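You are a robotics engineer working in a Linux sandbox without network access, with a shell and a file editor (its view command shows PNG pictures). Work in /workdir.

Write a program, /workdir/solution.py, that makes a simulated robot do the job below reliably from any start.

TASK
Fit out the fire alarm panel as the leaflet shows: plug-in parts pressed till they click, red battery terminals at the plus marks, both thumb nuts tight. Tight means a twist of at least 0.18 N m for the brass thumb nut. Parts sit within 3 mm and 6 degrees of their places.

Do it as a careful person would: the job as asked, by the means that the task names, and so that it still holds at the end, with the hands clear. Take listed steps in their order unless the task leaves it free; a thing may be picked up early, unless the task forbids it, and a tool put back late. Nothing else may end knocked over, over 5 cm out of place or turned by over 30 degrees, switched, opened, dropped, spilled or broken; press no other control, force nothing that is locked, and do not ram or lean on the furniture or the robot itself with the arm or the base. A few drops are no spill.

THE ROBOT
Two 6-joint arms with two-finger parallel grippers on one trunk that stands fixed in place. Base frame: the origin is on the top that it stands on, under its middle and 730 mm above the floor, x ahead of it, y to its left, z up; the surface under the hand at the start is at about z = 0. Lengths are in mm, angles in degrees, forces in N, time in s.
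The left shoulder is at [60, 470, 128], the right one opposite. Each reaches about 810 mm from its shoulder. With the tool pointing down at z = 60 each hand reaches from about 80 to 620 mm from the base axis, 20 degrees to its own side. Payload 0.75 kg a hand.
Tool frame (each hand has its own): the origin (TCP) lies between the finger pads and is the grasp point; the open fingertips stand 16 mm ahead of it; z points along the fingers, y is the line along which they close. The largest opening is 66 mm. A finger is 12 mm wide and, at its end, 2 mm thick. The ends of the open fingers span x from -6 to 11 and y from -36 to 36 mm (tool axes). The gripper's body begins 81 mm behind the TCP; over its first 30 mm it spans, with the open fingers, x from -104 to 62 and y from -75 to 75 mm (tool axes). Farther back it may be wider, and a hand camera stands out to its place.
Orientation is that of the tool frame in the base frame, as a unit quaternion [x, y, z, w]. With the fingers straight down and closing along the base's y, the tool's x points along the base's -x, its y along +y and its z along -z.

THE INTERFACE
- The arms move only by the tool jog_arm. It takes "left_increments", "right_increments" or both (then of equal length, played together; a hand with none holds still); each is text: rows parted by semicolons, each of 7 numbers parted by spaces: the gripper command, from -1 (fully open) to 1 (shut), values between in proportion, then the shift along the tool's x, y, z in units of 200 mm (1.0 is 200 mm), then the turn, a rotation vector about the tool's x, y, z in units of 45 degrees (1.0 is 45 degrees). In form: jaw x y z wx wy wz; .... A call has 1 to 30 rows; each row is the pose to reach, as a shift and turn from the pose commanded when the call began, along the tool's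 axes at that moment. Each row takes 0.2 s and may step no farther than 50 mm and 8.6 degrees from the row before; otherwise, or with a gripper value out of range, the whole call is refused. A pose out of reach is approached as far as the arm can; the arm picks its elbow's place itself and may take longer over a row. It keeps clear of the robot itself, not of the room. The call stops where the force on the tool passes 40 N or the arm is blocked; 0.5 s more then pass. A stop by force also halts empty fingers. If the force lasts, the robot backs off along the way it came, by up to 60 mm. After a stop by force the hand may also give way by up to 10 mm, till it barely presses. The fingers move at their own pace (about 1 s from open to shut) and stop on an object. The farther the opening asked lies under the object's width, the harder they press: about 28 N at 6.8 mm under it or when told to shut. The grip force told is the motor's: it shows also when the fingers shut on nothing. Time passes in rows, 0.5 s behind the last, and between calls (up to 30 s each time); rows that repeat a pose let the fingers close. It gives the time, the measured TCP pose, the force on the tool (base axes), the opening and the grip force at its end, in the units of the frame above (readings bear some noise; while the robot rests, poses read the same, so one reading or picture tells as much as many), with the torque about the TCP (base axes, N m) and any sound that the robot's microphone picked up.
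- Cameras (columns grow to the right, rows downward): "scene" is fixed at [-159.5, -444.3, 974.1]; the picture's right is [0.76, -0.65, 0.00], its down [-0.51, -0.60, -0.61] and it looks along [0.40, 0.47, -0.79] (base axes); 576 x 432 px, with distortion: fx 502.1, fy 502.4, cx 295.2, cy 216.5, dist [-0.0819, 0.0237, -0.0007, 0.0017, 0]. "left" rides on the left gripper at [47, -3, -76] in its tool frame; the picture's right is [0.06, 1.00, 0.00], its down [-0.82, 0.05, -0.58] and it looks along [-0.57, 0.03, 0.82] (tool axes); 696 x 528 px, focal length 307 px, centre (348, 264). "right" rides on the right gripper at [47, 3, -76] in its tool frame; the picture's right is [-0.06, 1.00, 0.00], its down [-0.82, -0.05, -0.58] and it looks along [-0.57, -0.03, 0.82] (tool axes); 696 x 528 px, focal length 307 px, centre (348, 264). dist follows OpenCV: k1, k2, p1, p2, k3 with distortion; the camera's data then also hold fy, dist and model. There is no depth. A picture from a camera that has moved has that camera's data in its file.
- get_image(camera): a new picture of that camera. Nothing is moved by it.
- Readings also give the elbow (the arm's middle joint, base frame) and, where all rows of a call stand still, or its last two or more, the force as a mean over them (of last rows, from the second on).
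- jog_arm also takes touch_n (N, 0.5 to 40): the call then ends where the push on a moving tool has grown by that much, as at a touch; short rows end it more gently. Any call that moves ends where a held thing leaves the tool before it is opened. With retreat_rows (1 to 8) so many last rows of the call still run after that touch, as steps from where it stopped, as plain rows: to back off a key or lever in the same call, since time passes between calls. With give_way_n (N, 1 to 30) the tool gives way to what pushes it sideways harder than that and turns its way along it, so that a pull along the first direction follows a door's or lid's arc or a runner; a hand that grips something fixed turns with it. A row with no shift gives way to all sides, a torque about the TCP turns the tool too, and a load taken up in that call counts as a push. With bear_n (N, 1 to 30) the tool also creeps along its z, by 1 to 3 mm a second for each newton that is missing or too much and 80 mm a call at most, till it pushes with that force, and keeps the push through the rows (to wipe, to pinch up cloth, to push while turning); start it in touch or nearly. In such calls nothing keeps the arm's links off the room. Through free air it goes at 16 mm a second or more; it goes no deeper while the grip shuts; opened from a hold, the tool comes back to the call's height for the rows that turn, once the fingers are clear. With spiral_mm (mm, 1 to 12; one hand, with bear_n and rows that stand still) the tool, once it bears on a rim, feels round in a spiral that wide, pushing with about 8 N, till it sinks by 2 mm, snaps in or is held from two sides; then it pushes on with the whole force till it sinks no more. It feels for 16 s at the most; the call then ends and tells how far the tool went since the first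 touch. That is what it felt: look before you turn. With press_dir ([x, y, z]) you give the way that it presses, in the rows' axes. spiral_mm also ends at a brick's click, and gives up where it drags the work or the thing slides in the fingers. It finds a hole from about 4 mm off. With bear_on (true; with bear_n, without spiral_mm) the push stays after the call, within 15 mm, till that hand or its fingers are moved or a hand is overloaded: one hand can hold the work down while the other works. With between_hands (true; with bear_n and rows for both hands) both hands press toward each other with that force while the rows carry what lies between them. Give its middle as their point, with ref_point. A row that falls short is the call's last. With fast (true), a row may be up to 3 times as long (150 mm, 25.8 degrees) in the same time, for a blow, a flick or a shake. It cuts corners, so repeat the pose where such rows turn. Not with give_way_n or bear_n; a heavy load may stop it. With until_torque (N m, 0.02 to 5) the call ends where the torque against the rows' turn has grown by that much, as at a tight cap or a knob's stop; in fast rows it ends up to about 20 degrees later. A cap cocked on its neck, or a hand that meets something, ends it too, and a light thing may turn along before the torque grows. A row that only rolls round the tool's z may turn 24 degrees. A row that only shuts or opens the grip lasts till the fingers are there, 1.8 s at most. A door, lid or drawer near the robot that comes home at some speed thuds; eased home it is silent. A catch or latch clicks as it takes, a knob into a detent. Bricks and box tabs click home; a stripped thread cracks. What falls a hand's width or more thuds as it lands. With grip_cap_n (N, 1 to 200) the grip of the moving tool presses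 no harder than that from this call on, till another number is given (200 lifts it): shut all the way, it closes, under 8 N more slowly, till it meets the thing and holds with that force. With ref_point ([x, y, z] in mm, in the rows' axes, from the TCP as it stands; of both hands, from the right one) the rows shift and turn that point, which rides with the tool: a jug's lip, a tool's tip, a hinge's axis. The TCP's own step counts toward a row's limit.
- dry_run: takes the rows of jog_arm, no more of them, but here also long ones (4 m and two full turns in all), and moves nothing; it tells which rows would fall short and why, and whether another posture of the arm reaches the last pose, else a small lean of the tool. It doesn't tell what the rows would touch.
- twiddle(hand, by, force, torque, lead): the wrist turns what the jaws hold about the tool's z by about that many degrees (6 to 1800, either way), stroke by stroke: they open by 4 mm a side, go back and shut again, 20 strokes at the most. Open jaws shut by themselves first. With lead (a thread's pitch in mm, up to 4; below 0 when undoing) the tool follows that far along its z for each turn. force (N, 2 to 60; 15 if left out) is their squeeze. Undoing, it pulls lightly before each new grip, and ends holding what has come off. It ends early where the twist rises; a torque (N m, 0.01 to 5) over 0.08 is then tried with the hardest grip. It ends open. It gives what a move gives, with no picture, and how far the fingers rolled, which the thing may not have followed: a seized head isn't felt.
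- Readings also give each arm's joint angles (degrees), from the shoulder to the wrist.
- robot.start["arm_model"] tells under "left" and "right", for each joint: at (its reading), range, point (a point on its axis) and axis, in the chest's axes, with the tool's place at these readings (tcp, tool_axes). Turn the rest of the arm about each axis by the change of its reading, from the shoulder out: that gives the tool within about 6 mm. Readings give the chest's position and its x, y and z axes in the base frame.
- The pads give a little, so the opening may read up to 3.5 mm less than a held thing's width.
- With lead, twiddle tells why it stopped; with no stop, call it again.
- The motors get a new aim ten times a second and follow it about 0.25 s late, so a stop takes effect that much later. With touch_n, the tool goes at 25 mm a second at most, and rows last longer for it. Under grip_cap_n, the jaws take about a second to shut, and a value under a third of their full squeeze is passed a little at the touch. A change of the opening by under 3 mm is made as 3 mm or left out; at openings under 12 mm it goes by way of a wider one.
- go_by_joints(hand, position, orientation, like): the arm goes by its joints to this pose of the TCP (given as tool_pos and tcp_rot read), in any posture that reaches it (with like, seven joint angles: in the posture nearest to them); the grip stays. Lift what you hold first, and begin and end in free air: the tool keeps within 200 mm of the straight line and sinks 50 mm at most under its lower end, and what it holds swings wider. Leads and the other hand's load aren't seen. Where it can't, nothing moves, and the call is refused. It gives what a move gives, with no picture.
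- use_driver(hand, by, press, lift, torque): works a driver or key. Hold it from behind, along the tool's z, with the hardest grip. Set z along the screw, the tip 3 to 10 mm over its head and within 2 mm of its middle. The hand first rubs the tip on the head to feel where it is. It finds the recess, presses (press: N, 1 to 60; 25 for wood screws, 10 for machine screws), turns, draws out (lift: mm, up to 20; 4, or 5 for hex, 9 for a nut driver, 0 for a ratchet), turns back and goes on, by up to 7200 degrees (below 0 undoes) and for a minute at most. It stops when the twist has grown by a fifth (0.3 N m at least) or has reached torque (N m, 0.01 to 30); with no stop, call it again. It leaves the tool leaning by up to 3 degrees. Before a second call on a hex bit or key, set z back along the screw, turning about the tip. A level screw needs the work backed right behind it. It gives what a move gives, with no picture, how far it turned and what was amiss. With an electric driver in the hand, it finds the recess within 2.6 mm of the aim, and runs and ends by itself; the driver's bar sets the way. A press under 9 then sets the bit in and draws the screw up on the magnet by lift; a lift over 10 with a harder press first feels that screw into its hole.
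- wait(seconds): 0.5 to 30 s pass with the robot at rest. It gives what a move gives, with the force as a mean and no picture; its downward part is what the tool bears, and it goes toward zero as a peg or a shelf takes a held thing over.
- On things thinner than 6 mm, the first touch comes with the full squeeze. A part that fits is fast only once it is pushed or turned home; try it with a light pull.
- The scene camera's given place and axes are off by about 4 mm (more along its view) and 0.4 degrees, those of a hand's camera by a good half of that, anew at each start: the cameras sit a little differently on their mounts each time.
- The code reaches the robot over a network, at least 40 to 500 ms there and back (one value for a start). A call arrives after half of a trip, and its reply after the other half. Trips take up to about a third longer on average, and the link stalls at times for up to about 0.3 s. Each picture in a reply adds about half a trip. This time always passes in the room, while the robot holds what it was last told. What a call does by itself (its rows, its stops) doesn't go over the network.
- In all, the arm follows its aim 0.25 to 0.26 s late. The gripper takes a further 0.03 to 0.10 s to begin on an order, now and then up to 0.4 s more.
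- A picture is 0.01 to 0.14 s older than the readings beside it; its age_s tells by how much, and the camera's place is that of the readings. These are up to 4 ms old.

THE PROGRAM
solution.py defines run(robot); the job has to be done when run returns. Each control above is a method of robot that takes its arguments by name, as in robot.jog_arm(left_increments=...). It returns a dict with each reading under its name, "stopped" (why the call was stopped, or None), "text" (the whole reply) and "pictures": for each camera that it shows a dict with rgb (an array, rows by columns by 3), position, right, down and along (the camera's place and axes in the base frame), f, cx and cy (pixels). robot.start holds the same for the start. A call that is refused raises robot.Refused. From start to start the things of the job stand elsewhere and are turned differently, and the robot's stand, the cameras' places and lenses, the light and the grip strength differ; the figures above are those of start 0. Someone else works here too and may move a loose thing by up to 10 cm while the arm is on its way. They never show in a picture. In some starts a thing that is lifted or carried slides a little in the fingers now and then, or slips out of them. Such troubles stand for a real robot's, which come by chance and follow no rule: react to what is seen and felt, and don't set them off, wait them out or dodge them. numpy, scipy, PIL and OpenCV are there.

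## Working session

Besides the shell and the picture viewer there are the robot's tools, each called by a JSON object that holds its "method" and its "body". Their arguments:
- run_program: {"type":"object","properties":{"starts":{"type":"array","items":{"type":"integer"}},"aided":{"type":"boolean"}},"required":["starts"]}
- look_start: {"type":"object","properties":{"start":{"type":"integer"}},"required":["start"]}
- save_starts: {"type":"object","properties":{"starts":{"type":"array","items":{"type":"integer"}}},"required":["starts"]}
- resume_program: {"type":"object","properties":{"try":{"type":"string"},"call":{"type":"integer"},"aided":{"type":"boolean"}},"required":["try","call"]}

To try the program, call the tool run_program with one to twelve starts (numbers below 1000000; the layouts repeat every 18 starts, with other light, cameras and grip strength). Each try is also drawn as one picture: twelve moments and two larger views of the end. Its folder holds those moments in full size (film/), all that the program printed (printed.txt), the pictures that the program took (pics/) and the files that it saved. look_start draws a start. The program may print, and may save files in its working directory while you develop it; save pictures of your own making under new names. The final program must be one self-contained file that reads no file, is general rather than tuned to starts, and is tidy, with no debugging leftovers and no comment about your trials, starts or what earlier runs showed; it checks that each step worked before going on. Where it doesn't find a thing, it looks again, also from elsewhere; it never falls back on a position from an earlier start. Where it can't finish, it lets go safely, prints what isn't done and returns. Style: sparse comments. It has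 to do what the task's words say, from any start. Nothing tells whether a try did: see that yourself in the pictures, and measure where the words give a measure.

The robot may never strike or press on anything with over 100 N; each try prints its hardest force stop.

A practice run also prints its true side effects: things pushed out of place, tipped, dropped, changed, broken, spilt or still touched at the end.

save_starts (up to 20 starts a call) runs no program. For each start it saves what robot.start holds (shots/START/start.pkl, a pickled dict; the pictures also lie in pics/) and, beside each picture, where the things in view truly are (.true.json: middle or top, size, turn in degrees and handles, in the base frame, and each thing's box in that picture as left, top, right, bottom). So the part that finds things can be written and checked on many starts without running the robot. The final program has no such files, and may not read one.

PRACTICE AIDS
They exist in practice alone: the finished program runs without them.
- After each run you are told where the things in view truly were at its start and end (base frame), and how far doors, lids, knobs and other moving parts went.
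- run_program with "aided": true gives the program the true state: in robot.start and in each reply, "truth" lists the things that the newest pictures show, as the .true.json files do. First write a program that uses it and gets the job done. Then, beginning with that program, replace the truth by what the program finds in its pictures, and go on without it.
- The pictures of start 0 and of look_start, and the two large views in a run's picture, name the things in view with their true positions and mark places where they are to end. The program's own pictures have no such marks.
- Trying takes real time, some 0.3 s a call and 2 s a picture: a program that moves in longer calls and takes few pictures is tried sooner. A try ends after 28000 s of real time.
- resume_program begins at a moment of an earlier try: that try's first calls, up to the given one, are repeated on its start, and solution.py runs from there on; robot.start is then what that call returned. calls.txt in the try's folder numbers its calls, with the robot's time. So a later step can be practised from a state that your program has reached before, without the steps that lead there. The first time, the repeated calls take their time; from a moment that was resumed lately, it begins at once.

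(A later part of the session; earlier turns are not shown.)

```bash
cd /workdir; for s in 0 2 4 5 10 11 12 13; do echo == $s; awk '/PLAN thumb/{exit} {print}' runs/014_start$s/log.txt | grep -h -E "  (above|bears|SPIRAL|SET|COVERPRESS) |AGAIN|TROUBLE" | cut -d' ' -f2- | sed 's/  */ /g' | cut -c1-120 | grep -v "COVERPRESS [81]"; done
```

```text
== 0
TROUBLE the fuse cover sits badly in the fingers
TROUBLE the fuse cover sits badly in the fingers
TROUBLE the fuse cover sits badly in the fingers
TROUBLE the fuse cover sits badly in the fingers
TROUBLE the fuse cover sits badly in the fingers
TROUBLE the fuse cover sits badly in the fingers
 above [-0.52 0.52 8.31 -0.1 0.07 -0.17] [ 0.3 -0.5 0.8]
 bears [ 0.15 -0.2 1.18 -0.31 -0.14 0.01] [-0.8 2.1 11.1] 
 COVERPRESS 20 [-0.26 0.15 0.44 -0.22 0.01 -0.2 ] [ 3.2 -2.5 16.2] SNAP
 COVERPRESS 26 [-0.29 -0.01 0.23 -0.27 -0.27 -0.16] [ 0.3 -1.9 26.5] SNAP
 SET fuse cover [-0.12 0.45 0.39 0.24 0.02 -0.25] [-0.02 0.2 0.52 0.2 0.01 -0.2 ]
 above [-1.71 -0.27 11.56 -0.19 0.03 0.09] [ 2. 3.4 -2.4]
 bears [ 1.05 0.66 0.39 0.53 -0.45 0.06] [-0.5 -1.6 2.2] 
 SET battery [0.31 0.3 0.32 0.32 0.31 0.17] [0.38 0.39 0.82 0.42 0.19 0.1 ]
 above [-0.36 -0.79 11.61 0.19 0.36 -0.06] [ 0.2 1.7 -3.2]
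 bears [ 0.56 0.74 0.67 0.79 -0.09 0.09] [-0.3 -0.6 2.5] 
 SET battery [ 0.99 -0.08 1.76 0.19 -0.5 -0.01] [ 0.48 -0.07 0.72 0.44 -0.18 0.01]
 above [-0.93 1.15 18.47 -0.13 -0.15 0.59] [2.2 1. 4.3]
 bears [ 0.01 0.9 0.83 0.06 -0.3 0.02] [0.6 1.9 7.1] 
 SET clamp bar [ 0.74 0.96 1.04 -0.42 -0.54 -0.17] [ 1.12 1.19 1.22 -0.39 -0.6 -0.22]
== 2
 above [ 0.03 -0.32 9.69 -0.15 -0.17 0.01] [ 0. -1. 1.4]
 bears [ 0.83 -0.43 0.89 -0.34 -0.25 0.19] [-1.1 -2. 12.7] 
 COVERPRESS 20 [ 0.4 0.01 -0.02 -0.46 0.03 0.27] [ 2.4 -1.4 19.1] SNAP
 COVERPRESS 26 [ 0.46 -0.03 0.04 -0.63 -0.09 0.25] [ 0. -1.5 25.8] SNAP
 SET fuse cover [-0.14 -0.01 -0. -0.2 0.08 0.14] [ 0.45 0.13 -0.02 -0.15 0.11 0.2 ]
 above [ 0.49 -0.4 13.85 0.01 0.05 -0.08] [-2.4 -2. -2.7]
 bears [ 0.44 0.77 0.58 0.28 0.17 -0.14] [-1.2 -0.3 7.5] 
 SET battery [ 0.76 0.92 0.77 0.35 -0.34 0.07] [ 0.54 0.91 0.39 0.32 -0.2 -0.03]
 above [-1.19 -0.9 12.79 -0.31 0.58 0.01] [-0.9 -1.3 -2.5]
 bears [-0.38 0.9 0.22 0.03 0.4 -0.1 ] [-1. -2.4 11.4] 
 SET battery [0.76 1.1 0.7 0.25 0.35 0. ] [-0.29 1.3 0.33 0.39 0.19 -0.32]
 above [ 0.05 -1.28 19.19 -0.29 0.11 -0.09] [-0.5 0.6 3.3]
 bears [ 0.12 -0.62 0.81 0.05 -0.13 -0.17] [-1.2 -0.2 4.5] 
 SET clamp bar [-0.66 -1.45 1.04 0.13 0.16 0.22] [-0.62 -1.41 1.1 0.09 0.15 0.13]
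== 4
TROUBLE the fuse cover is not where it was
TROUBLE the fuse cover is not where it was
 above [-0.77 -0.21 5.99 -0.08 0. 0.08] [ 0.71 -1.8 1.2 ]
 bears [-0.73 -0.4 4.86 -0.26 -0.14 0.07] [0.2 0.7 1.4] 
 SPIRAL [-0.43 -0.47 0.94 0.76 0.96 -0.87] [ 1.5 -0.69 8.7 ] 
 COVERPRESS 20 [-0.78 -0.08 -0.2 0.74 0.86 -1.16] [ 1.3 -0.59 16. ] SNAP
 COVERPRESS 26 [-0.79 -0.06 -0.21 0.71 0.84 -1.16] [ 2.41 -3.39 27.5 ] SNAP
 SET fuse cover [-0.17 0.23 0.25 0.1 0.4 -0.76] [-0.42 -0.39 0.14 -0.01 0.23 -0.89]
 above [-0.31 0.34 14.39 0.16 -0.04 0.13] [ 1. 0.9 -2.1]
 bears [-0.16 0.47 -0.36 0.17 0.09 0.12] [ 0.71 -2.1 6.1 ] 
 SET battery [ 1.09 0.77 0.05 -0.1 0.19 0.1 ] [ 0.61 0.64 -0.45 -0.07 0.22 0.08]
 above [-0.06 -0.8 11.06 -0.35 -0.01 -0.06] [-0. 0.4 -2.5]
 bears [ 0.4 0.45 -0.3 -0.13 -0.27 -0.05] [-1.88 -3.51 3.9 ] 
 SET battery [ 0.9 0.43 0.31 -0.11 -0.2 0.2 ] [ 0.37 0.19 -0.14 -0.03 -0.66 -0.02]
 above [-0.67 0.33 21.06 -0.01 -0.16 -0.1 ] [1. 0.2 0.3]
 bears [ 0.29 0.86 0.54 0.23 -0.23 -0.34] [-0.8 -0.8 2.9] 
 SET clamp bar [-0.97 -0.85 1.69 -0.6 0.25 -0.39] [-1.01 -0.84 1.65 -0.52 0.13 -0.34]
== 5
 above [-0.42 0.43 8.79 0.11 0.18 -0.11] [ 0.1 -0.4 1.1]
 bears [ 0.1 -0.74 3.43 -0.02 0.09 0.08] [ 0.81 -1.2 8.2 ] 
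 SPIRAL [-0.95 -0.83 0.08 -1.48 -0.13 0.1 ] [2.99 2.41 4.7 ] 
 SET fuse cover [ 0.54 -0.11 0.55 2.14 -0.58 0.21] [ 0.43 -0.7 0.43 2.04 -0.83 0.17]
 above [ 1.31 -1.11 13.43 -0.4 0.37 0.09] [ 1.4 0.61 -2. ]
 bears [ 0.48 -0.4 0.16 -0.12 0.61 -0.01] [-1.6 -1.01 3.4 ] 
 SET battery [ 0.94 -0.24 0.63 -0.03 -0.15 0.1 ] [ 0.75 -0.46 0.24 0.1 0.08 -0.06]
 above [ 0.86 0. 11.85 0.22 0.24 0.04] [ 1.59 1.31 -1.6 ]
 bears [0.44 0.22 1.22 0.33 0.01 0.07] [1.1 0. 3.3] 
 SET battery [-0.48 0.52 1.86 -0.13 0.58 -0.14] [-0.48 0.2 1.67 -0.13 0.48 -0.11]
TROUBLE the clamp bar sits badly in the fingers
 above [ 0.72 0.12 16.58 0.07 -0.14 -0.26] [ 1.4 -0.09 0.8 ]
 bears [ 0.66 -0.39 -0.16 0.16 -0.21 -0.61] [-0.5 -1.1 4. ] 
 SET clamp bar [ 0.25 -0.44 0.7 -0.55 0.03 -0.48] [ 0.59 -0.39 0.08 -0.53 -0.04 -0.51]
== 10
 above [-0.9 0.11 8.05 0.05 -0.07 -0.18] [ 0.1 -1.3 1. ]
 bears [ 0.17 0.28 0.31 -0.08 -0.24 0.06] [-0.2 -0.5 6.8] 
 COVERPRESS 20 [ 0.57 0.37 -1.09 -0.05 -0.2 0.03] [ 1.39 -1.5 22.1 ] SNAP
 COVERPRESS 26 [ 0.58 0.66 -1.01 -0.06 -0.19 0.04] [-0.8 0. 26.6] SNAP
 SET fuse cover [-0.11 0.03 0.11 -0.18 -0.04 -0.17] [ 0.12 -0.04 -0.01 -0.11 -0.02 -0.14]
 above [-0.21 -0.83 9.86 -0.32 -0.13 -0.11] [ 2.51 2.19 -2.2 ]
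 bears [ 0.94 -0.56 0.41 0.16 -0.53 0.01] [2.5 0.99 4.2 ] 
 SET battery [ 0.78 0.71 2.7 0.65 -0.42 0.01] [ 1.01 0.04 0.98 0.6 -0.29 -0.14]
 above [ 0.6 -0.7 15.32 0.04 0.23 0.22] [ 0.2 0.6 -1.8]
 bears [-0.96 0.54 -0.09 0.17 0.32 0.2 ] [-1.4 0.2 7.9] 
 SET battery [-0.04 1.49 0.96 1.07 -0.12 0.24] [-0.95 1.45 0.36 1.05 0.15 0. ]
 above [-0.77 -0.29 20.57 -0.25 -0.07 -0.05] [0.8 0.5 1.7]
 bears [-0.93 0.46 0.44 -0.03 -0.04 -0.02] [-0.9 -0.9 3.4] 
 SET clamp bar [-0.52 0.13 1.01 -0.31 -0.09 -0.14] [-1.27 -0.21 0.77 -0.52 -0.03 -0.04]
== 11
 above [ 0.26 0.17 9.67 -0.21 -0.2 -0.09] [-0.39 -0.9 0.9 ]
 bears [ 0.81 0.45 5.19 -0.34 -0.2 0.14] [ 0.7 -0.3 1.2] 
 SPIRAL [-0.23 0.81 1.69 0.34 0. -0.12] [-1.19 -1.61 3.5 ] 
 SET fuse cover [-0. 0.45 1.46 -0.02 0.17 -0.63] [ 0.14 0.47 1.97 -0.04 0.05 -0.64]
 above [-0.15 -0.26 13.24 -0.12 0.08 -0. ] [ 0.49 1.2 -1.9 ]
 bears [ 0.9 0.45 -0.84 0.28 -0.14 -0.01] [-0.49 -1.7 6.1 ] 
 SET battery [ 0.58 0.44 0.02 0.1 0.3 -0.02] [ 0.52 0.34 -0.4 0.16 0.44 -0.02]
 above [-0.3 0.94 13.41 0.23 -0.12 0.36] [ 0.4 0.4 -1.2]
 bears [ 0.39 0.74 -0.41 0.08 -0.11 0.03] [-1.58 -2.81 7. ] 
 SET battery [0.75 0.94 0.32 0.13 0.02 0.1 ] [ 0.12 0.66 -0.74 0.08 0.24 -0.09]
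 above [ 0.46 -0.66 18.84 -0.08 0. -0.23] [0.79 1.7 0.9 ]
 bears [ 0.45 -0.18 0.66 0.08 0.04 -0.37] [0.1 0.5 2.8] 
 SET clamp bar [-0.09 -1.32 0.94 -0.46 0.1 -0.74] [ 0.21 -0.55 1.04 -0.46 0.06 -0.71]
== 12
TROUBLE the fuse cover is not where it was
 above [ 0.37 0.44 8.76 0.08 -0.11 -0.14] [0.9 0.31 1.6 ]
 bears [ 0.73 0.21 4.85 -0.21 0.18 0.16] [0.5 0.1 1.3] 
 SPIRAL [ 0.3 -0.11 1.3 1.21 0.23 -0.1 ] [-1. 0.39 4.6 ] 
 COVERPRESS 20 [-0.23 0.26 0. 1.02 0.34 0.1 ] [ 0.2 -0.5 17. ] SNAP
 COVERPRESS 26 [-0.23 0.26 0. 1.02 0.34 0.1 ] [-1.71 0.99 25.4 ] SNAP
 SET fuse cover [-0.22 0.11 0.1 0.06 0.42 0.1 ] [-0.13 -0.17 0.15 0.08 0.45 0.11]
 above [-0.61 0.09 15.35 -0.22 -0.34 -0.07] [ 0.7 0.7 -2.3]
 bears [ 0.06 0.97 0.49 0.26 -0.5 0.18] [ 0.8 -0.8 4. ] 
 SET battery [ 1.21 0.95 1.09 0.11 -1.01 0.1 ] [ 1.35 1.05 1.14 0.24 -1.03 -0.04]
 above [-1.81 -0.76 11.31 0.15 0.46 0.05] [ 0.59 1. -3.2 ]
 bears [-1.12 0.17 1.27 0.27 0.07 -0.21] [ 1.5 -0.59 7.2 ] 
 SET battery [-0.68 0.58 1.43 0.54 0.25 -0.07] [-0.9 0.44 1.47 0.55 -0.05 -0.24]
 above [ 0.11 -0.56 20.16 0.39 0.04 -0.32] [-0.31 0.9 0.6 ]
 bears [ 0.58 0.42 0.77 0.6 -0.24 -0.27] [-0.5 0.3 5.6] 
 SET clamp bar [ 0.14 -1.2 1.3 -0.37 0.01 -0.53] [-0.01 -1.01 1.03 -0.39 0.01 -0.58]
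== 13
 above [1.52 0.06 9.73 0. 0.07 0.15] [ 0.71 -1. 0.9 ]
 bears [ 1.17 0.65 5.12 -0.14 0.05 0.28] [-0.2 -0. 3.7] 
 SPIRAL [-0.01 -0.04 1.2 -0.3 0.14 -0.31] [ 0.51 -1. 7.4 ] 
 SET fuse cover [-0.06 -0.06 1.65 0.02 0.13 -0.22] [ 0.1 0.11 1.55 0.02 -0.03 -0.22]
 above [-0.58 -0.24 14.72 0.12 0.1 -0. ] [ 1.29 2.81 -1.5 ]
 bears [ 1.01 0.45 0.72 0.48 -0.2 0.03] [-2.59 -2.51 3.4 ] 
 SET battery [ 1.02 0.24 0.74 0.18 -0.18 -0.04] [ 0.96 0.13 0.48 0.27 -0.11 0.02]
 above [-0.43 0.95 12.45 0.13 -0.08 -0.07] [ 0.69 2. -2.1 ]
 bears [ 0.06 0.71 -0.52 0.19 -0.2 -0.22] [-2.89 -2.42 1.3 ] 
 SET battery [-0.6 -0.22 0.11 -0.13 -0.17 0.01] [-0.56 -0.49 -0.63 -0.2 -0.11 0.08]
 above [-0.25 -0.48 23.7 0.22 -0.02 0.1 ] [-2.28 -4.71 -1.5 ]
 bears [ 0.86 0.43 -0. 0.41 -0.19 0.09] [-1.99 -1.61 0.8 ] 
 SET clamp bar [-0.87 0.51 0.8 -0.74 0.34 -0.16] [-1.06 0.3 0.64 -0.74 0.27 -0.2 ]
```

```bash
cd /workdir; for s in 0 5 12; do echo == $s; awk '/PLAN thumb/{n++} n>=1' runs/014_start$s/log.txt | grep -v -E "way|settle|survey|panel" | awk '/ back /{m=1} m' | head -19 | sed 's/  */ /g; s/right joints allow a turn about the tool.s z of//' | cut -c1-230; done
```

```text
== 0
566/239 back [-2.56 -1.02 3.9 ] [-2.5 -5.1 1.6] -0.01904669219878281 -162.01956951482765
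571/240 TEXT [": [10.0, -330.0]"]
571/240 on [-1.68 -1.85 2.78] [-4.7 -8.7 0.6] 0.04402018152973915 162.389864842765
574/242 pull [-1.66 -1.75 2.83] [-2. -3.6 -9.4]
576/243 pull [-1.57 -1.91 2.75] [ 0.6 0.1 -6.5]
577/244 pull [-1.54 -1.89 2.7 ] [5.7 8.6 4.1]
579/246 in hand 49 0.72 [ 0.72 0.08 -1.61 -0.2 0.82 0.06] 0.92
579/246 NUTSEEN [ -0.22 -0.59 4.4 0.03 0.38 -168.89]
594/253 regrip [-1.05 -0.69 -0.11 -0.45 0.02 -0.08] [-0.38 -1.28 1.93] 25.0 [2.7 5. 7.4]
598/254 TEXT [": [10.0, -330.0]"]
598/254 STROKE 0 326 0.06104755401775314 [2.4 4.1 4.2] None
610/260 regrip [ 1.01 -0.7 -2.42 -0.13 -0.17 0.38] [ 0.54 -0.5 0.87] 25.2 [-3.1 -4.1 0. ]
614/261 TEXT [": [10.0, -330.0]"]
614/261 STROKE 0 325 0.0462044048107011 [-0.3 0.1 0.2] None
627/267 regrip [-0.78 -0.92 -2.54 -0.11 0.15 -0.12] [-0.12 -1.27 0.94] 25.5 [-1.5 -2.2 -0.6]
631/268 TEXT [": [10.0, -330.0]"]
631/268 STROKE 0 326 0.01468872075804857 [2.7 3.8 5.6] None
638/271 regrip [-1.25 -0.48 0.24 0.23 -0.09 0.47] [-0.53 -1.5 6.07] 25.5 [-2.2 -1.2 0.6]
642/272 TEXT [": [10.0, -330.0]"]
== 5
409/162 back [ 1.83 -0.08 1.56] [-0.1 0.5 -0.1] -0.37912974110957604 -159.95373430440017
414/163 TEXT [": [10.0, -330.0]"]
414/163 on [0.82 1. 0.2 ] [-1.99 -2.51 9.4 ] -0.007564226451634846 159.59089734794367
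417/165 pull [0.92 1.13 0.25] [ 2.89 3.01 -2.3 ]
418/166 pull [0.83 1.2 0.25] [-1.8 -0.01 -9.6 ]
420/167 pull [0.88 1.2 0.25] [ -2.58 -3.61 -11.3 ]
421/169 in hand 38 0.62 [-3.01 -0.06 -4.32 -0.13 0.19 -0. ] 0.83
421/169 NUTSEEN [ -0.03 -0.43 4.62 1.09 0.35 -169.64]
431/173 regrip [-0.8 -0.75 1.49 -0.35 0.17 0.65] [-1.49 -0.14 1.49] 24.8 [ 0.6 -0.4 -0.4]
435/174 TEXT [": [10.0, -330.0]"]
435/174 STROKE 0 325 0.013464255071628014 [-2.29 -1.51 1.7 ] None
446/180 regrip [-1.28 -0.34 -0.4 -0.08 -0.16 0.16] [-1.01 -0.08 3.46] 24.8 [-0.9 -1.1 1.7]
450/181 TEXT [": [10.0, -330.0]"]
450/181 STROKE 0 326 0.013443761594967471 [1.89 1.51 0.2 ] None
461/187 regrip [-0.8 0.44 1.07 -0.07 0.18 0.06] [-0.27 0.54 3.37] 25.1 [1.3 0.31 3.7 ]
465/188 TEXT [": [10.0, -330.0]"]
465/188 STROKE 0 326 0.038991057766210625 [-2.78 -5.21 -0.2 ] None
476/194 regrip [-1.74 1.57 -0.02 0.19 0.07 0.21] [-0.1 1.08 3.14] 25.4 [-0.8 -0.2 2.4]
480/195 TEXT [": [10.0, -330.0]"]
== 12
410/158 back [0.42 0.12 0.63] [2.59 1.32 3.2 ] -0.3025066229468864 -159.96332582051002
415/159 TEXT [": [10.0, -330.0]"]
415/159 on [-0.23 0.49 -1.04] [-0.49 -1.5 6. ] 0.017075319336367644 160.08580217693046
417/161 pull [-0.18 0.28 -0.89] [ 1.39 2.31 -6.3 ]
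418/162 pull [-0.29 0.35 -0.81] [ -3.07 -4.62 -11.2 ]
420/163 pull [-0.28 0.26 -0.88] [5.47 5.43 0. ]
421/165 in hand 38 0.58 [-2.55 -0.05 -4.27 -0.12 0.37 0.08] 0.82
421/165 NUTSEEN [ -0.59 -1.2 3.68 -0.28 -0.54 -169.69]
433/172 regrip [ 1.58 0.54 3.15 0.48 -0.35 0.01] [1.27 1.11 4.9 ] 25.1 [-0.99 -1.81 3.1 ]
437/173 TEXT [": [10.0, -330.0]"]
437/173 STROKE 0 326 0.029072284870264583 [4.57 5.23 4.2 ] None
447/179 regrip [-1.12 0.67 -2.39 -0.27 0.27 -0.07] [ 0.06 0.14 -0.21] 25.1 [-0.79 -1.6 -0.1 ]
451/180 TEXT [": [10.0, -330.0]"]
451/180 STROKE 0 326 -0.004416733250199751 [2.19 1.91 0.3 ] None
461/186 regrip [ 0.34 1.16 2.43 -0.04 -0.19 0.03] [1.05 0.7 3.2 ] 25.3 [1.4 0.51 7.3 ]
465/187 TEXT [": [10.0, -330.0]"]
465/187 STROKE 0 326 0.0024156530238387203 [-0.88 -3.21 1. ] None
474/192 regrip [ 0.62 -0.69 0.44 -0.25 -0.38 0.27] [-0.3 -0.1 3.12] 25.6 [-0.39 -2.4 -0.8 ]
478/193 TEXT [": [10.0, -330.0]"]
```

View /workdir/runs/014_start5/film.png

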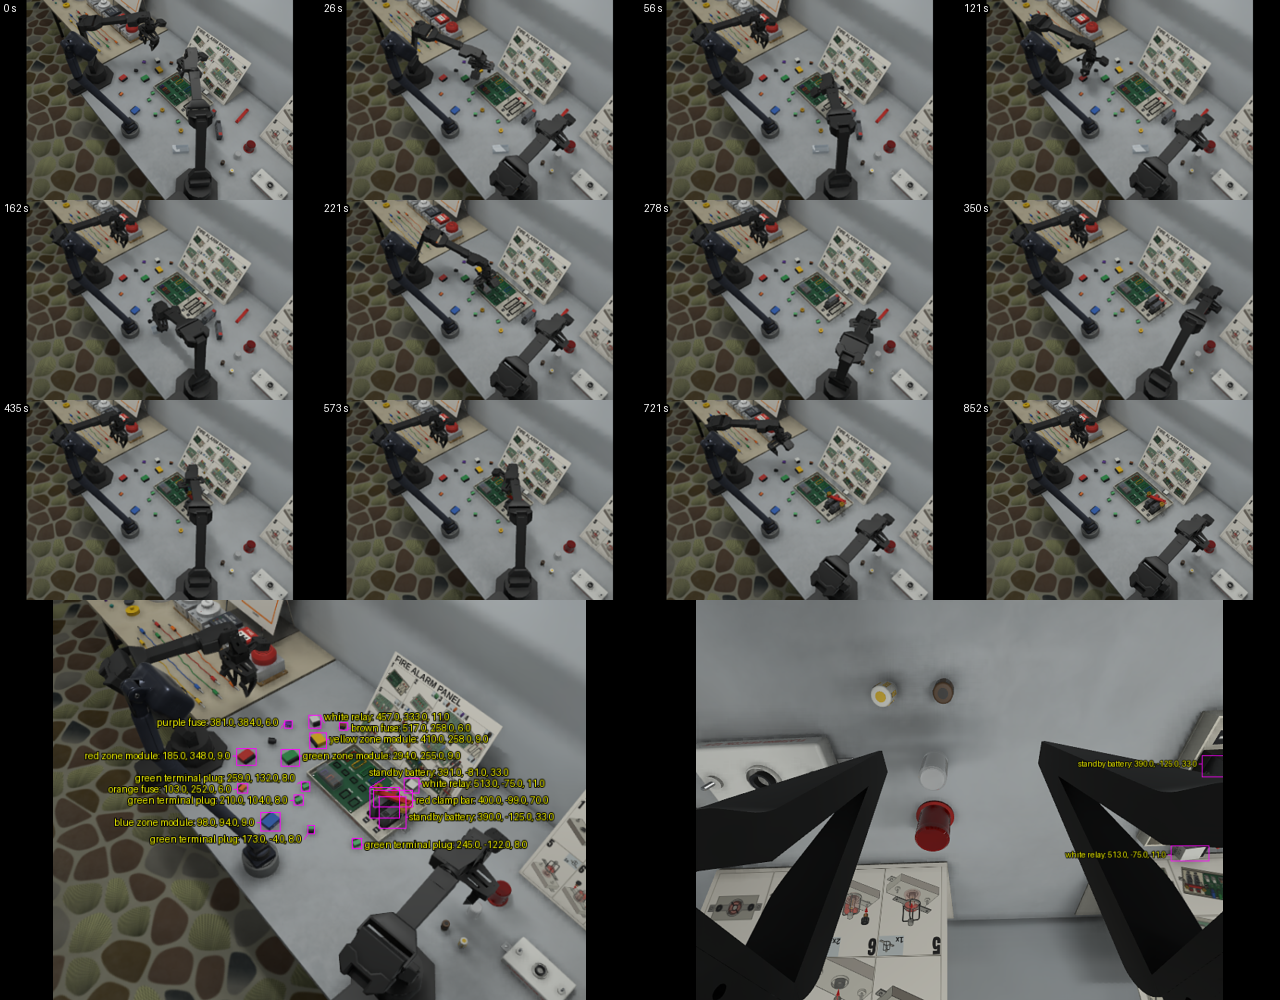

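```bash
cd /workdir; wc -l src/*.py dev/main_lab.py; cat src/30_arm.py
```

```text
  129 src/00_geometry.py
  138 src/10_things.py
  230 src/20_edges.py
  154 src/25_detect.py
   61 src/27_held.py
  333 src/30_arm.py
  150 src/40_world.py
  229 src/50_plan.py
  110 src/60_setup.py
  311 src/70_job.py
   42 dev/main_lab.py
 1887 total
# ---------------------------------------------------------------- the arms

UPPER_ARM, ELBOW_CRANK, FOREARM, HAND, REACH = 305.85, 11.23, 300.0, 199.7, 603.0
JOINT_LOW = np.array([-120, -95, 19, -100, 12, -171.0])
JOINT_HIGH = np.array([120, 67, 153, 100, 123, 171.0])
STIFFNESS = np.array([2.0, 5.2, 4.2, 1.0, 2.2, 0.5])  # N m per degree
HEAVY = np.array([False, True, True, False, False, False])
STILL = np.zeros(6)


def gravity_load(q):
    """Roughly how hard gravity turns each joint."""
    forearm = turn('y', q[1] + q[2])
    wrist = forearm @ turn('z', q[3])
    moment = np.cross((wrist @ turn('y', q[4]))[:3, 2], [0, 0, -1])
    elbow = forearm[0, 2] + 0.15 * moment[1]
    shoulder = elbow + 1.3 * np.sin(np.radians(q[1] + ELBOW_CRANK))
    return np.array([0, shoulder, elbow, moment @ forearm[:3, 2], moment @ wrist[:3, 1], 0])


def slopes(function, q):
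    """The twist of a pose for a degree at each joint."""
    T = function(q)
    return np.array([offset(function(q + step), T) for step in np.eye(6) * 0.01]).T * 100


class Arm:
    """One arm. Joint vectors are as read; `errors` (offsets, flex, camera mount) turn them into true poses.

    The joints stick: `slack` tells for each, from -1 to 1, to which side of its play it was last driven.
    """

    def __init__(self, robot, side):
        self.robot, self.side, self.sign = robot, side, -1 if side == 'left' else 1
        model = robot.start['arm_model'][side]
        self.shoulder = np.round(robot.start['chest position']) + model['point'][1]
        self.errors, self.base = np.zeros(16), np.eye(4)
        self.slack, self.opening, self.clicked = np.zeros(6), 66.0, False
        self.read(robot.start)
        self.anchor()
        picture = robot.start['pictures'][side]
        axes = Rotation.from_matrix(np.array([picture['right'], picture['down'], picture['along']]).T).as_matrix()
        camera = pose(axes, picture['position'])
        self.stated_mount = inv(self.forward(self.q)) @ camera
        self.tint = View(picture, camera, self.stated_mount, self.gap).table_tint()

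    def read(self, reply):
        side, weights = self.side, 1 / np.r_[[0.15] * 3, [0.035] * 3]
        DBG['time'] = reply['time_s']; DBG['calls'] += 1  # DBG
        stated = pose(Rotation.from_quat(reply[side + '_tcp_rot']).as_matrix(), reply[side + '_tool_pos'])
        angles = np.delete(reply[side + '_joint angles'], 2)
        J, miss = slopes(self.forward, angles) * weights[:, None], offset(stated, self.forward(angles)) * weights
        self.q = angles + np.linalg.solve(J.T @ J + np.eye(6) / 0.03 ** 2, J.T @ miss)
        self.gap, self.force = reply[side + '_finger_gap'], self.base[:3, :3] @ reply[side + '_contact_force']
        self.twist = float(reply[side + '_ft_torque'] @ -stated[:3, 2])
        self.text, self.stopped = reply['text'], reply['stopped']
        self.clicked |= 'snap' in self.text
        if 'heard' in self.text or 'short' in self.text: log('   TEXT', [l for l in self.text.split('\n') if 'heard' in l or 'short' in l])  # DBG
        return reply

    def elbow(self, q):
        return shift(*self.shoulder) @ turn('z', self.sign * q[0]) @ turn('y', q[1] + ELBOW_CRANK) @ shift(z=UPPER_ARM)

    def forward(self, q):
        wrist = self.elbow(q) @ turn('y', q[2] - ELBOW_CRANK) @ shift(z=FOREARM) @ turn('z', self.sign * q[3])
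        return wrist @ turn('y', q[4]) @ turn('z', self.sign * q[5]) @ shift(z=HAND)

    def inverse(self, T):
        w = T[:3, 3] - HAND * T[:3, 2] - self.shoulder
        reach = np.clip(size(w), 10, UPPER_ARM + FOREARM - 1e-6)
        bend = np.degrees(np.arccos((reach ** 2 - UPPER_ARM ** 2 - FOREARM ** 2) / (2 * UPPER_ARM * FOREARM)))
        lift = np.degrees(np.arctan2(size(w[:2]), w[2])
                          - np.arccos((reach ** 2 + UPPER_ARM ** 2 - FOREARM ** 2) / (2 * reach * UPPER_ARM)))
        M = (turn('z', heading(w)) @ turn('y', lift + bend)).T[:3, :3] @ T[:3, :3]
        return np.array([self.sign * heading(w), lift - ELBOW_CRANK, bend + ELBOW_CRANK, self.sign * heading(M[:, 2]),
                         np.degrees(np.arccos(np.clip(M[2, 2], -1, 1))), self.sign * heading([-M[2, 0], M[2, 1]])])

    @staticmethod
    def bend(q, errors):
        return errors[:6] + np.r_[0, errors[6:10], 0] * gravity_load(q)

    def tool(self, q=None):
        q = self.q if q is None else q
        return self.base @ self.forward(q + self.bend(q, self.errors))

    def mount(self):
        return nudge(self.stated_mount, self.errors[10:])

    def aim(self, T):
        q = self.inverse(inv(self.base) @ T)
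        return q - self.bend(q - self.errors[:6], self.errors)

    def reachable(self, T):
        """The pose, leaning just so far that the wrist is within reach."""
        ray = T[:3, 3] - carry(self.base, self.shoulder)
        allowed = np.arccos(np.clip((size(ray) ** 2 + HAND ** 2 - REACH ** 2) / (2 * size(ray) * HAND), -1, 1))
        excess = np.degrees(np.arccos(np.clip(unit(ray) @ T[:3, 2], -1, 1)) - allowed)
        return nudge(T, np.r_[0, 0, 0, excess * unit(np.cross(T[:3, 2], ray))]) if excess > 0 else T

    def margin(self, T):
        """Degrees left to the nearest joint limit at this pose."""
        q = self.aim(T)
        return float(min((q - JOINT_LOW).min(), (JOINT_HIGH - q).min()))

    def rest_pose(self):
        return self.base @ pointing((260, -self.sign * 440, 210))

    def viewing(self, target, distance, yaw, lean, row=200):
        """The tool pose that shows the target in the middle of that row of the picture."""
        T = pointing((0, 0, 0), yaw, lean)
        camera = T @ self.mount()
        return shift(*(target - carry(camera, distance * unit(np.array([0, (row - 264) / 307, 1]))))) @ T

    def look(self):
        reply = self.robot.get_image(camera=self.side)
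        picture = reply['pictures'][self.side]
        DBG['calls'] += 1; DBG['keys'] = list(reply)  # DBG
        view = View(picture, self.tool() @ self.mount(), self.mount(), self.gap)
        view.arm, view.q = self, self.q
        view.balance(self.tint)
        view.index = len(DBG['pics']); DBG['pics'].append(dict(pic={k: v for k, v in picture.items() if k != 'rgb'}, side=self.side, q=self.q, gap=self.gap, camera=view.camera, mount=view.mount, base=self.base, tint=self.tint, truth=reply.get('truth'), time=DBG['time'], call=DBG['calls']))  # DBG
        return view

    def command(self, q, slack):
        """The pose to ask for so that the joints, which sag and stick, come to rest at q."""
        load = gravity_load(q)[1]
        sag = np.array([0, 0.65 * load - 0.5, 0, 0, 0, 0])
        friction = np.array([0.14, 0.4 + 0.13 * abs(load), 0.4, 0.17, 0.2, 0.2])
        return self.forward(q - sag + friction * slack)

    def give(self, q, force):
        """How far the joints yield when the fingertips push with that force."""
        return np.degrees(slopes(lambda q: self.tool(q) @ shift(*TIP), q)[:3].T / 1000) @ force / STIFFNESS

    def fine(self, q, point=shift(*TIP)):
        """Joint steps that take a point a millimetre along x and y, sparing the heavy joints, and straight down."""
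        J, side = slopes(lambda q: self.tool(q) @ point, q), np.zeros((6, 3))
        side[[0, 4, 5]] = np.linalg.inv(J[np.ix_([0, 1, 5], [0, 4, 5])])
        down = -J[2] / STIFFNESS * HEAVY
        down -= side @ (J @ down)[[0, 1, 5]]
        return side[:, :2], down / -(J[2] @ down)

    def anchor(self):
        """Takes the present pose, which has to be in free air, as the outcome of the standing command."""
        self.aimed, self.ordered = self.q, self.command(self.q, self.slack)

    def jog(self, rows, **options):
        jaw = np.clip(1 - self.opening / 33, -1, 1)
        text = '; '.join(' '.join('%.5f' % v for v in (jaw, *row[:3] / 200, *row[3:] / 45)) for row in rows)
        try:
            self.read(self.robot.jog_arm(**{self.side + '_increments': text}, **options))
        except self.robot.Refused as refusal:
            raise Trouble('a move of the %s arm was refused: %s' % (self.side, refusal))
        self.ordered = self.ordered @ nudge(np.eye(4), rows[-1])
        if self.stopped or 'now the measured one' in self.text:
            self.aimed, self.ordered = self.q, self.forward(self.q)
        if 'bear_n' in options or 'until_torque' in options: log('   TEXT', [l for l in self.text.split('\n') if not l.startswith(('left_', 'right_', 'chest', 'time'))])  # DBG
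        if self.stopped and ('left the tool' in self.stopped or not {'bear_n', 'until_torque'} & set(options)):
            log('   stopped:', self.stopped)  # DBG
            raise Trouble('the %s arm was %s' % (self.side, self.stopped))

    def steer(self, steps):
        """Goes through joint vectors, each with its slack and with a further turn that makes the joints push."""
        poses = [self.ordered]
        for q, slack, push in steps:
            start = poses[-1]
            change = offset(self.command(q + push, slack), start)
            count = int(max(size(change[:3]) / 48, size(change[3:]) / 8.3)) + 1
            poses += [nudge(start, change * k / count) for k in range(1, count + 1)]
        self.aimed, self.slack, _ = steps[-1]
        while len(poses) > 1:
            rows = [offset(inv(poses[0]) @ T, np.eye(4)) for T in poses[1:31]]
            rows = list(itertools.takewhile(lambda row: size(row[3:]) < 170, rows))
            self.ordered = poses[0]
            self.jog(rows)
            poses = [self.ordered] + poses[len(rows) + 1:]

    def between(self, start, goal, step):
        change = offset(self.forward(goal), self.forward(start))
        count = int(max(size(change[:3]) / step, size(change[3:]) / 6.5, np.abs(goal - start).max() / 6.5)) + 1
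        return [start + (goal - start) * k / count for k in range(1, count + 1)]

    def traced(self, path):
        """Steps through these joint vectors, with the slack that each move takes up."""
        steps = [(self.aimed, self.slack, 0)]
        for q in path:
            steps.append((q, np.clip(steps[-1][1] + (q - steps[-1][0]) / 0.08, -1, 1), 0))
        return steps[1:]

    def follow(self, stations, step=30.0):
        """Moves through joint vectors in free air."""
        legs = zip([self.aimed, *stations], stations)
        self.steer(self.traced([q for a, b in legs for q in self.between(a, b, step)]))
        self.anchor()

    def straight(self, *goals, step=12.0):
        path = []
        for start, goal in zip([self.tool(self.aimed), *goals], goals):
            change = offset(goal, start)
            count = int(max(size(change[:3]) / step, size(change[3:]) / 6)) + 1
            path += [self.aim(self.reachable(nudge(start, change * k / count))) for k in range(1, count + 1)]
        return path

    def slide(self, *goals, step=12.0):
        """Moves the tool in straight lines through these poses."""
        self.follow(self.straight(*goals, step=step))

    def settle(self, goal, within, tries=3, by=()):
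        """Comes down to the pose, each time from the same side of the joints' play; returns what is left over."""
        q = self.aim(self.reachable(goal))
        down = self.fine(q)[1]
        above = q - 3 * down - np.where(down < 0, -0.17, 0.17)
        lead = self.straight(*by, self.tool(above))[:-1]
        for _ in range(tries):
            self.follow([*lead, above, above, q])
            miss, lead = offset(self.tool(q) @ shift(*TIP), self.tool() @ shift(*TIP)), []
            log('      settle', miss)  # DBG
            if size(miss * [1, 1, 0.5, 0.5, 0.5, 1]) < within:
                break
        return miss

    def push(self, force):
        """Pushes straight down with about this force, and not sideways."""
        before, start = self.ordered, self.inverse(self.ordered)
        change = self.give(self.q, self.force - [0, 0, force])
        count = int(max(abs(self.force[2] - force) / 3, size(offset(self.forward(start + change), before)[:3]) / 4)) + 1
        self.jog([offset(inv(before) @ self.forward(start + change * (k + 1) / count), np.eye(4)) for k in range(count)])
        self.aimed, self.slack = self.q, np.zeros(6)

    def ease(self):
        self.push(0)
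        self.anchor()

    def bear(self, force, rows, **options):
        """Goes down till it bears on something, and keeps bearing through the rows."""
        self.jog(rows, bear_n=force, press_dir=[float(v) for v in -self.tool()[2, :3]], **options)
        self.aimed, self.slack, self.ordered = self.q, np.zeros(6), self.forward(self.q)

    @property
    def roll(self):
        return self.sign * self.q[5]

    def rolling(self, angle, step=23.0):
        """Rows that turn the hand about its own axis till the wrist stands at that angle."""
        count = int(abs(angle - self.roll) / step) + 1
        return [np.r_[STILL[:5], (angle - self.roll) * (k + 1) / count] for k in range(count)]

    def set_jaws(self, opening, **options):
        self.opening = opening
        self.jog([STILL], **options)


class Calibration:
    """Finds where the panel stands and the arms' errors from the hand cameras' views of panel and fingers."""

    ARM_SPREAD = np.r_[2, 1.5, 1.5, 4, 2, 2, [0.4] * 4, 2.5, 2.5, 4, [0.3] * 3]
    SPREAD = np.r_[60, 60, 2.5, 10, ARM_SPREAD, ARM_SPREAD]
    NOISE = np.r_[[0.45] * 3, [0.1] * 3]

    def __init__(self, arms):
        self.arms, self.sightings, self.mounts = arms, [], {}
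        self.start_at(np.zeros(3), 0)

    def start_at(self, place, yaw):
        self.guess = np.r_[place[:2], 0, yaw, np.zeros(32)]
        self.values, self.covariance = self.guess.copy(), np.diag(self.SPREAD ** 2)
        self.publish()

    def columns(self, arm):
        return np.r_[0:4, np.arange(16) + 4 + 16 * self.arms.index(arm)]

    @staticmethod
    def base(values):
        return inv(shift(*values[:3]) @ turn('z', values[3]))

    def publish(self):
        for arm in self.arms:
            arm.base, arm.errors = self.base(self.values), self.values[self.columns(arm)[4:]]

    def camera(self, arm, q, own):
        return self.base(own) @ arm.forward(q + arm.bend(q, own[4:])) @ nudge(arm.stated_mount, own[14:])

    def linearised(self, arm, q):
        own = self.values[self.columns(arm)]
        camera, J = self.camera(arm, q, own), np.zeros((6, len(self.values)))
        for column, step in zip(self.columns(arm), np.eye(len(own)) * 0.01):
            J[:, column] = offset(self.camera(arm, q, own + step), camera) / 0.01
        return camera, J

    @staticmethod
    def lever(camera):
        """Turns a twist about the camera into the same motion about the work frame's origin."""
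        L = np.eye(6)
        L[:3, 3:] = np.radians(np.cross(camera[:3, 3], np.eye(3)).T)
        return L

    def spread(self, view):
        """The covariance of the panel's apparent pose in this view."""
        camera, J = self.linearised(view.arm, view.q)
        L = self.lever(camera)
        return L @ (J @ self.covariance @ J.T + np.diag(self.NOISE ** 2)) @ L.T

    def add_panel(self, view, fit):
        camera = inv(fit.pose) @ view.camera
        L = self.lever(view.camera)
        noise = np.linalg.inv(L.T @ fit.information @ L + 1e-4 * np.eye(6)) + np.diag(self.NOISE ** 2)
        self.sightings.append([view.arm, view.q, camera, np.linalg.inv(noise), None])
        self.solve()

    def add_fingers(self, arm, place):
        self.mounts[arm] = place - arm.stated_mount[:3, 3]
        self.solve()

    def solve(self):
        for _ in range(2):
            H = np.diag(self.SPREAD ** -2.0)
            wish = H @ self.guess
            for arm, place in self.mounts.items():
                columns, weight = self.columns(arm)[14:17], np.array([0.5, 0.3, 0.5]) ** -2
                H[columns, columns] += weight
                wish[columns] += weight * place
            for sighting in self.sightings:
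                arm, q, seen, weight, linear = sighting
                if linear is None or np.abs(linear[0] - self.values).max() > 0.5:
                    camera, J = self.linearised(arm, q)
                    linear = sighting[4] = self.values, J, offset(seen, camera) + J @ self.values
                H += linear[1].T @ weight @ linear[1]
                wish += linear[1].T @ weight @ linear[2]
            self.covariance = np.linalg.inv(H)
            self.values = self.covariance @ wish
        self.publish()
```

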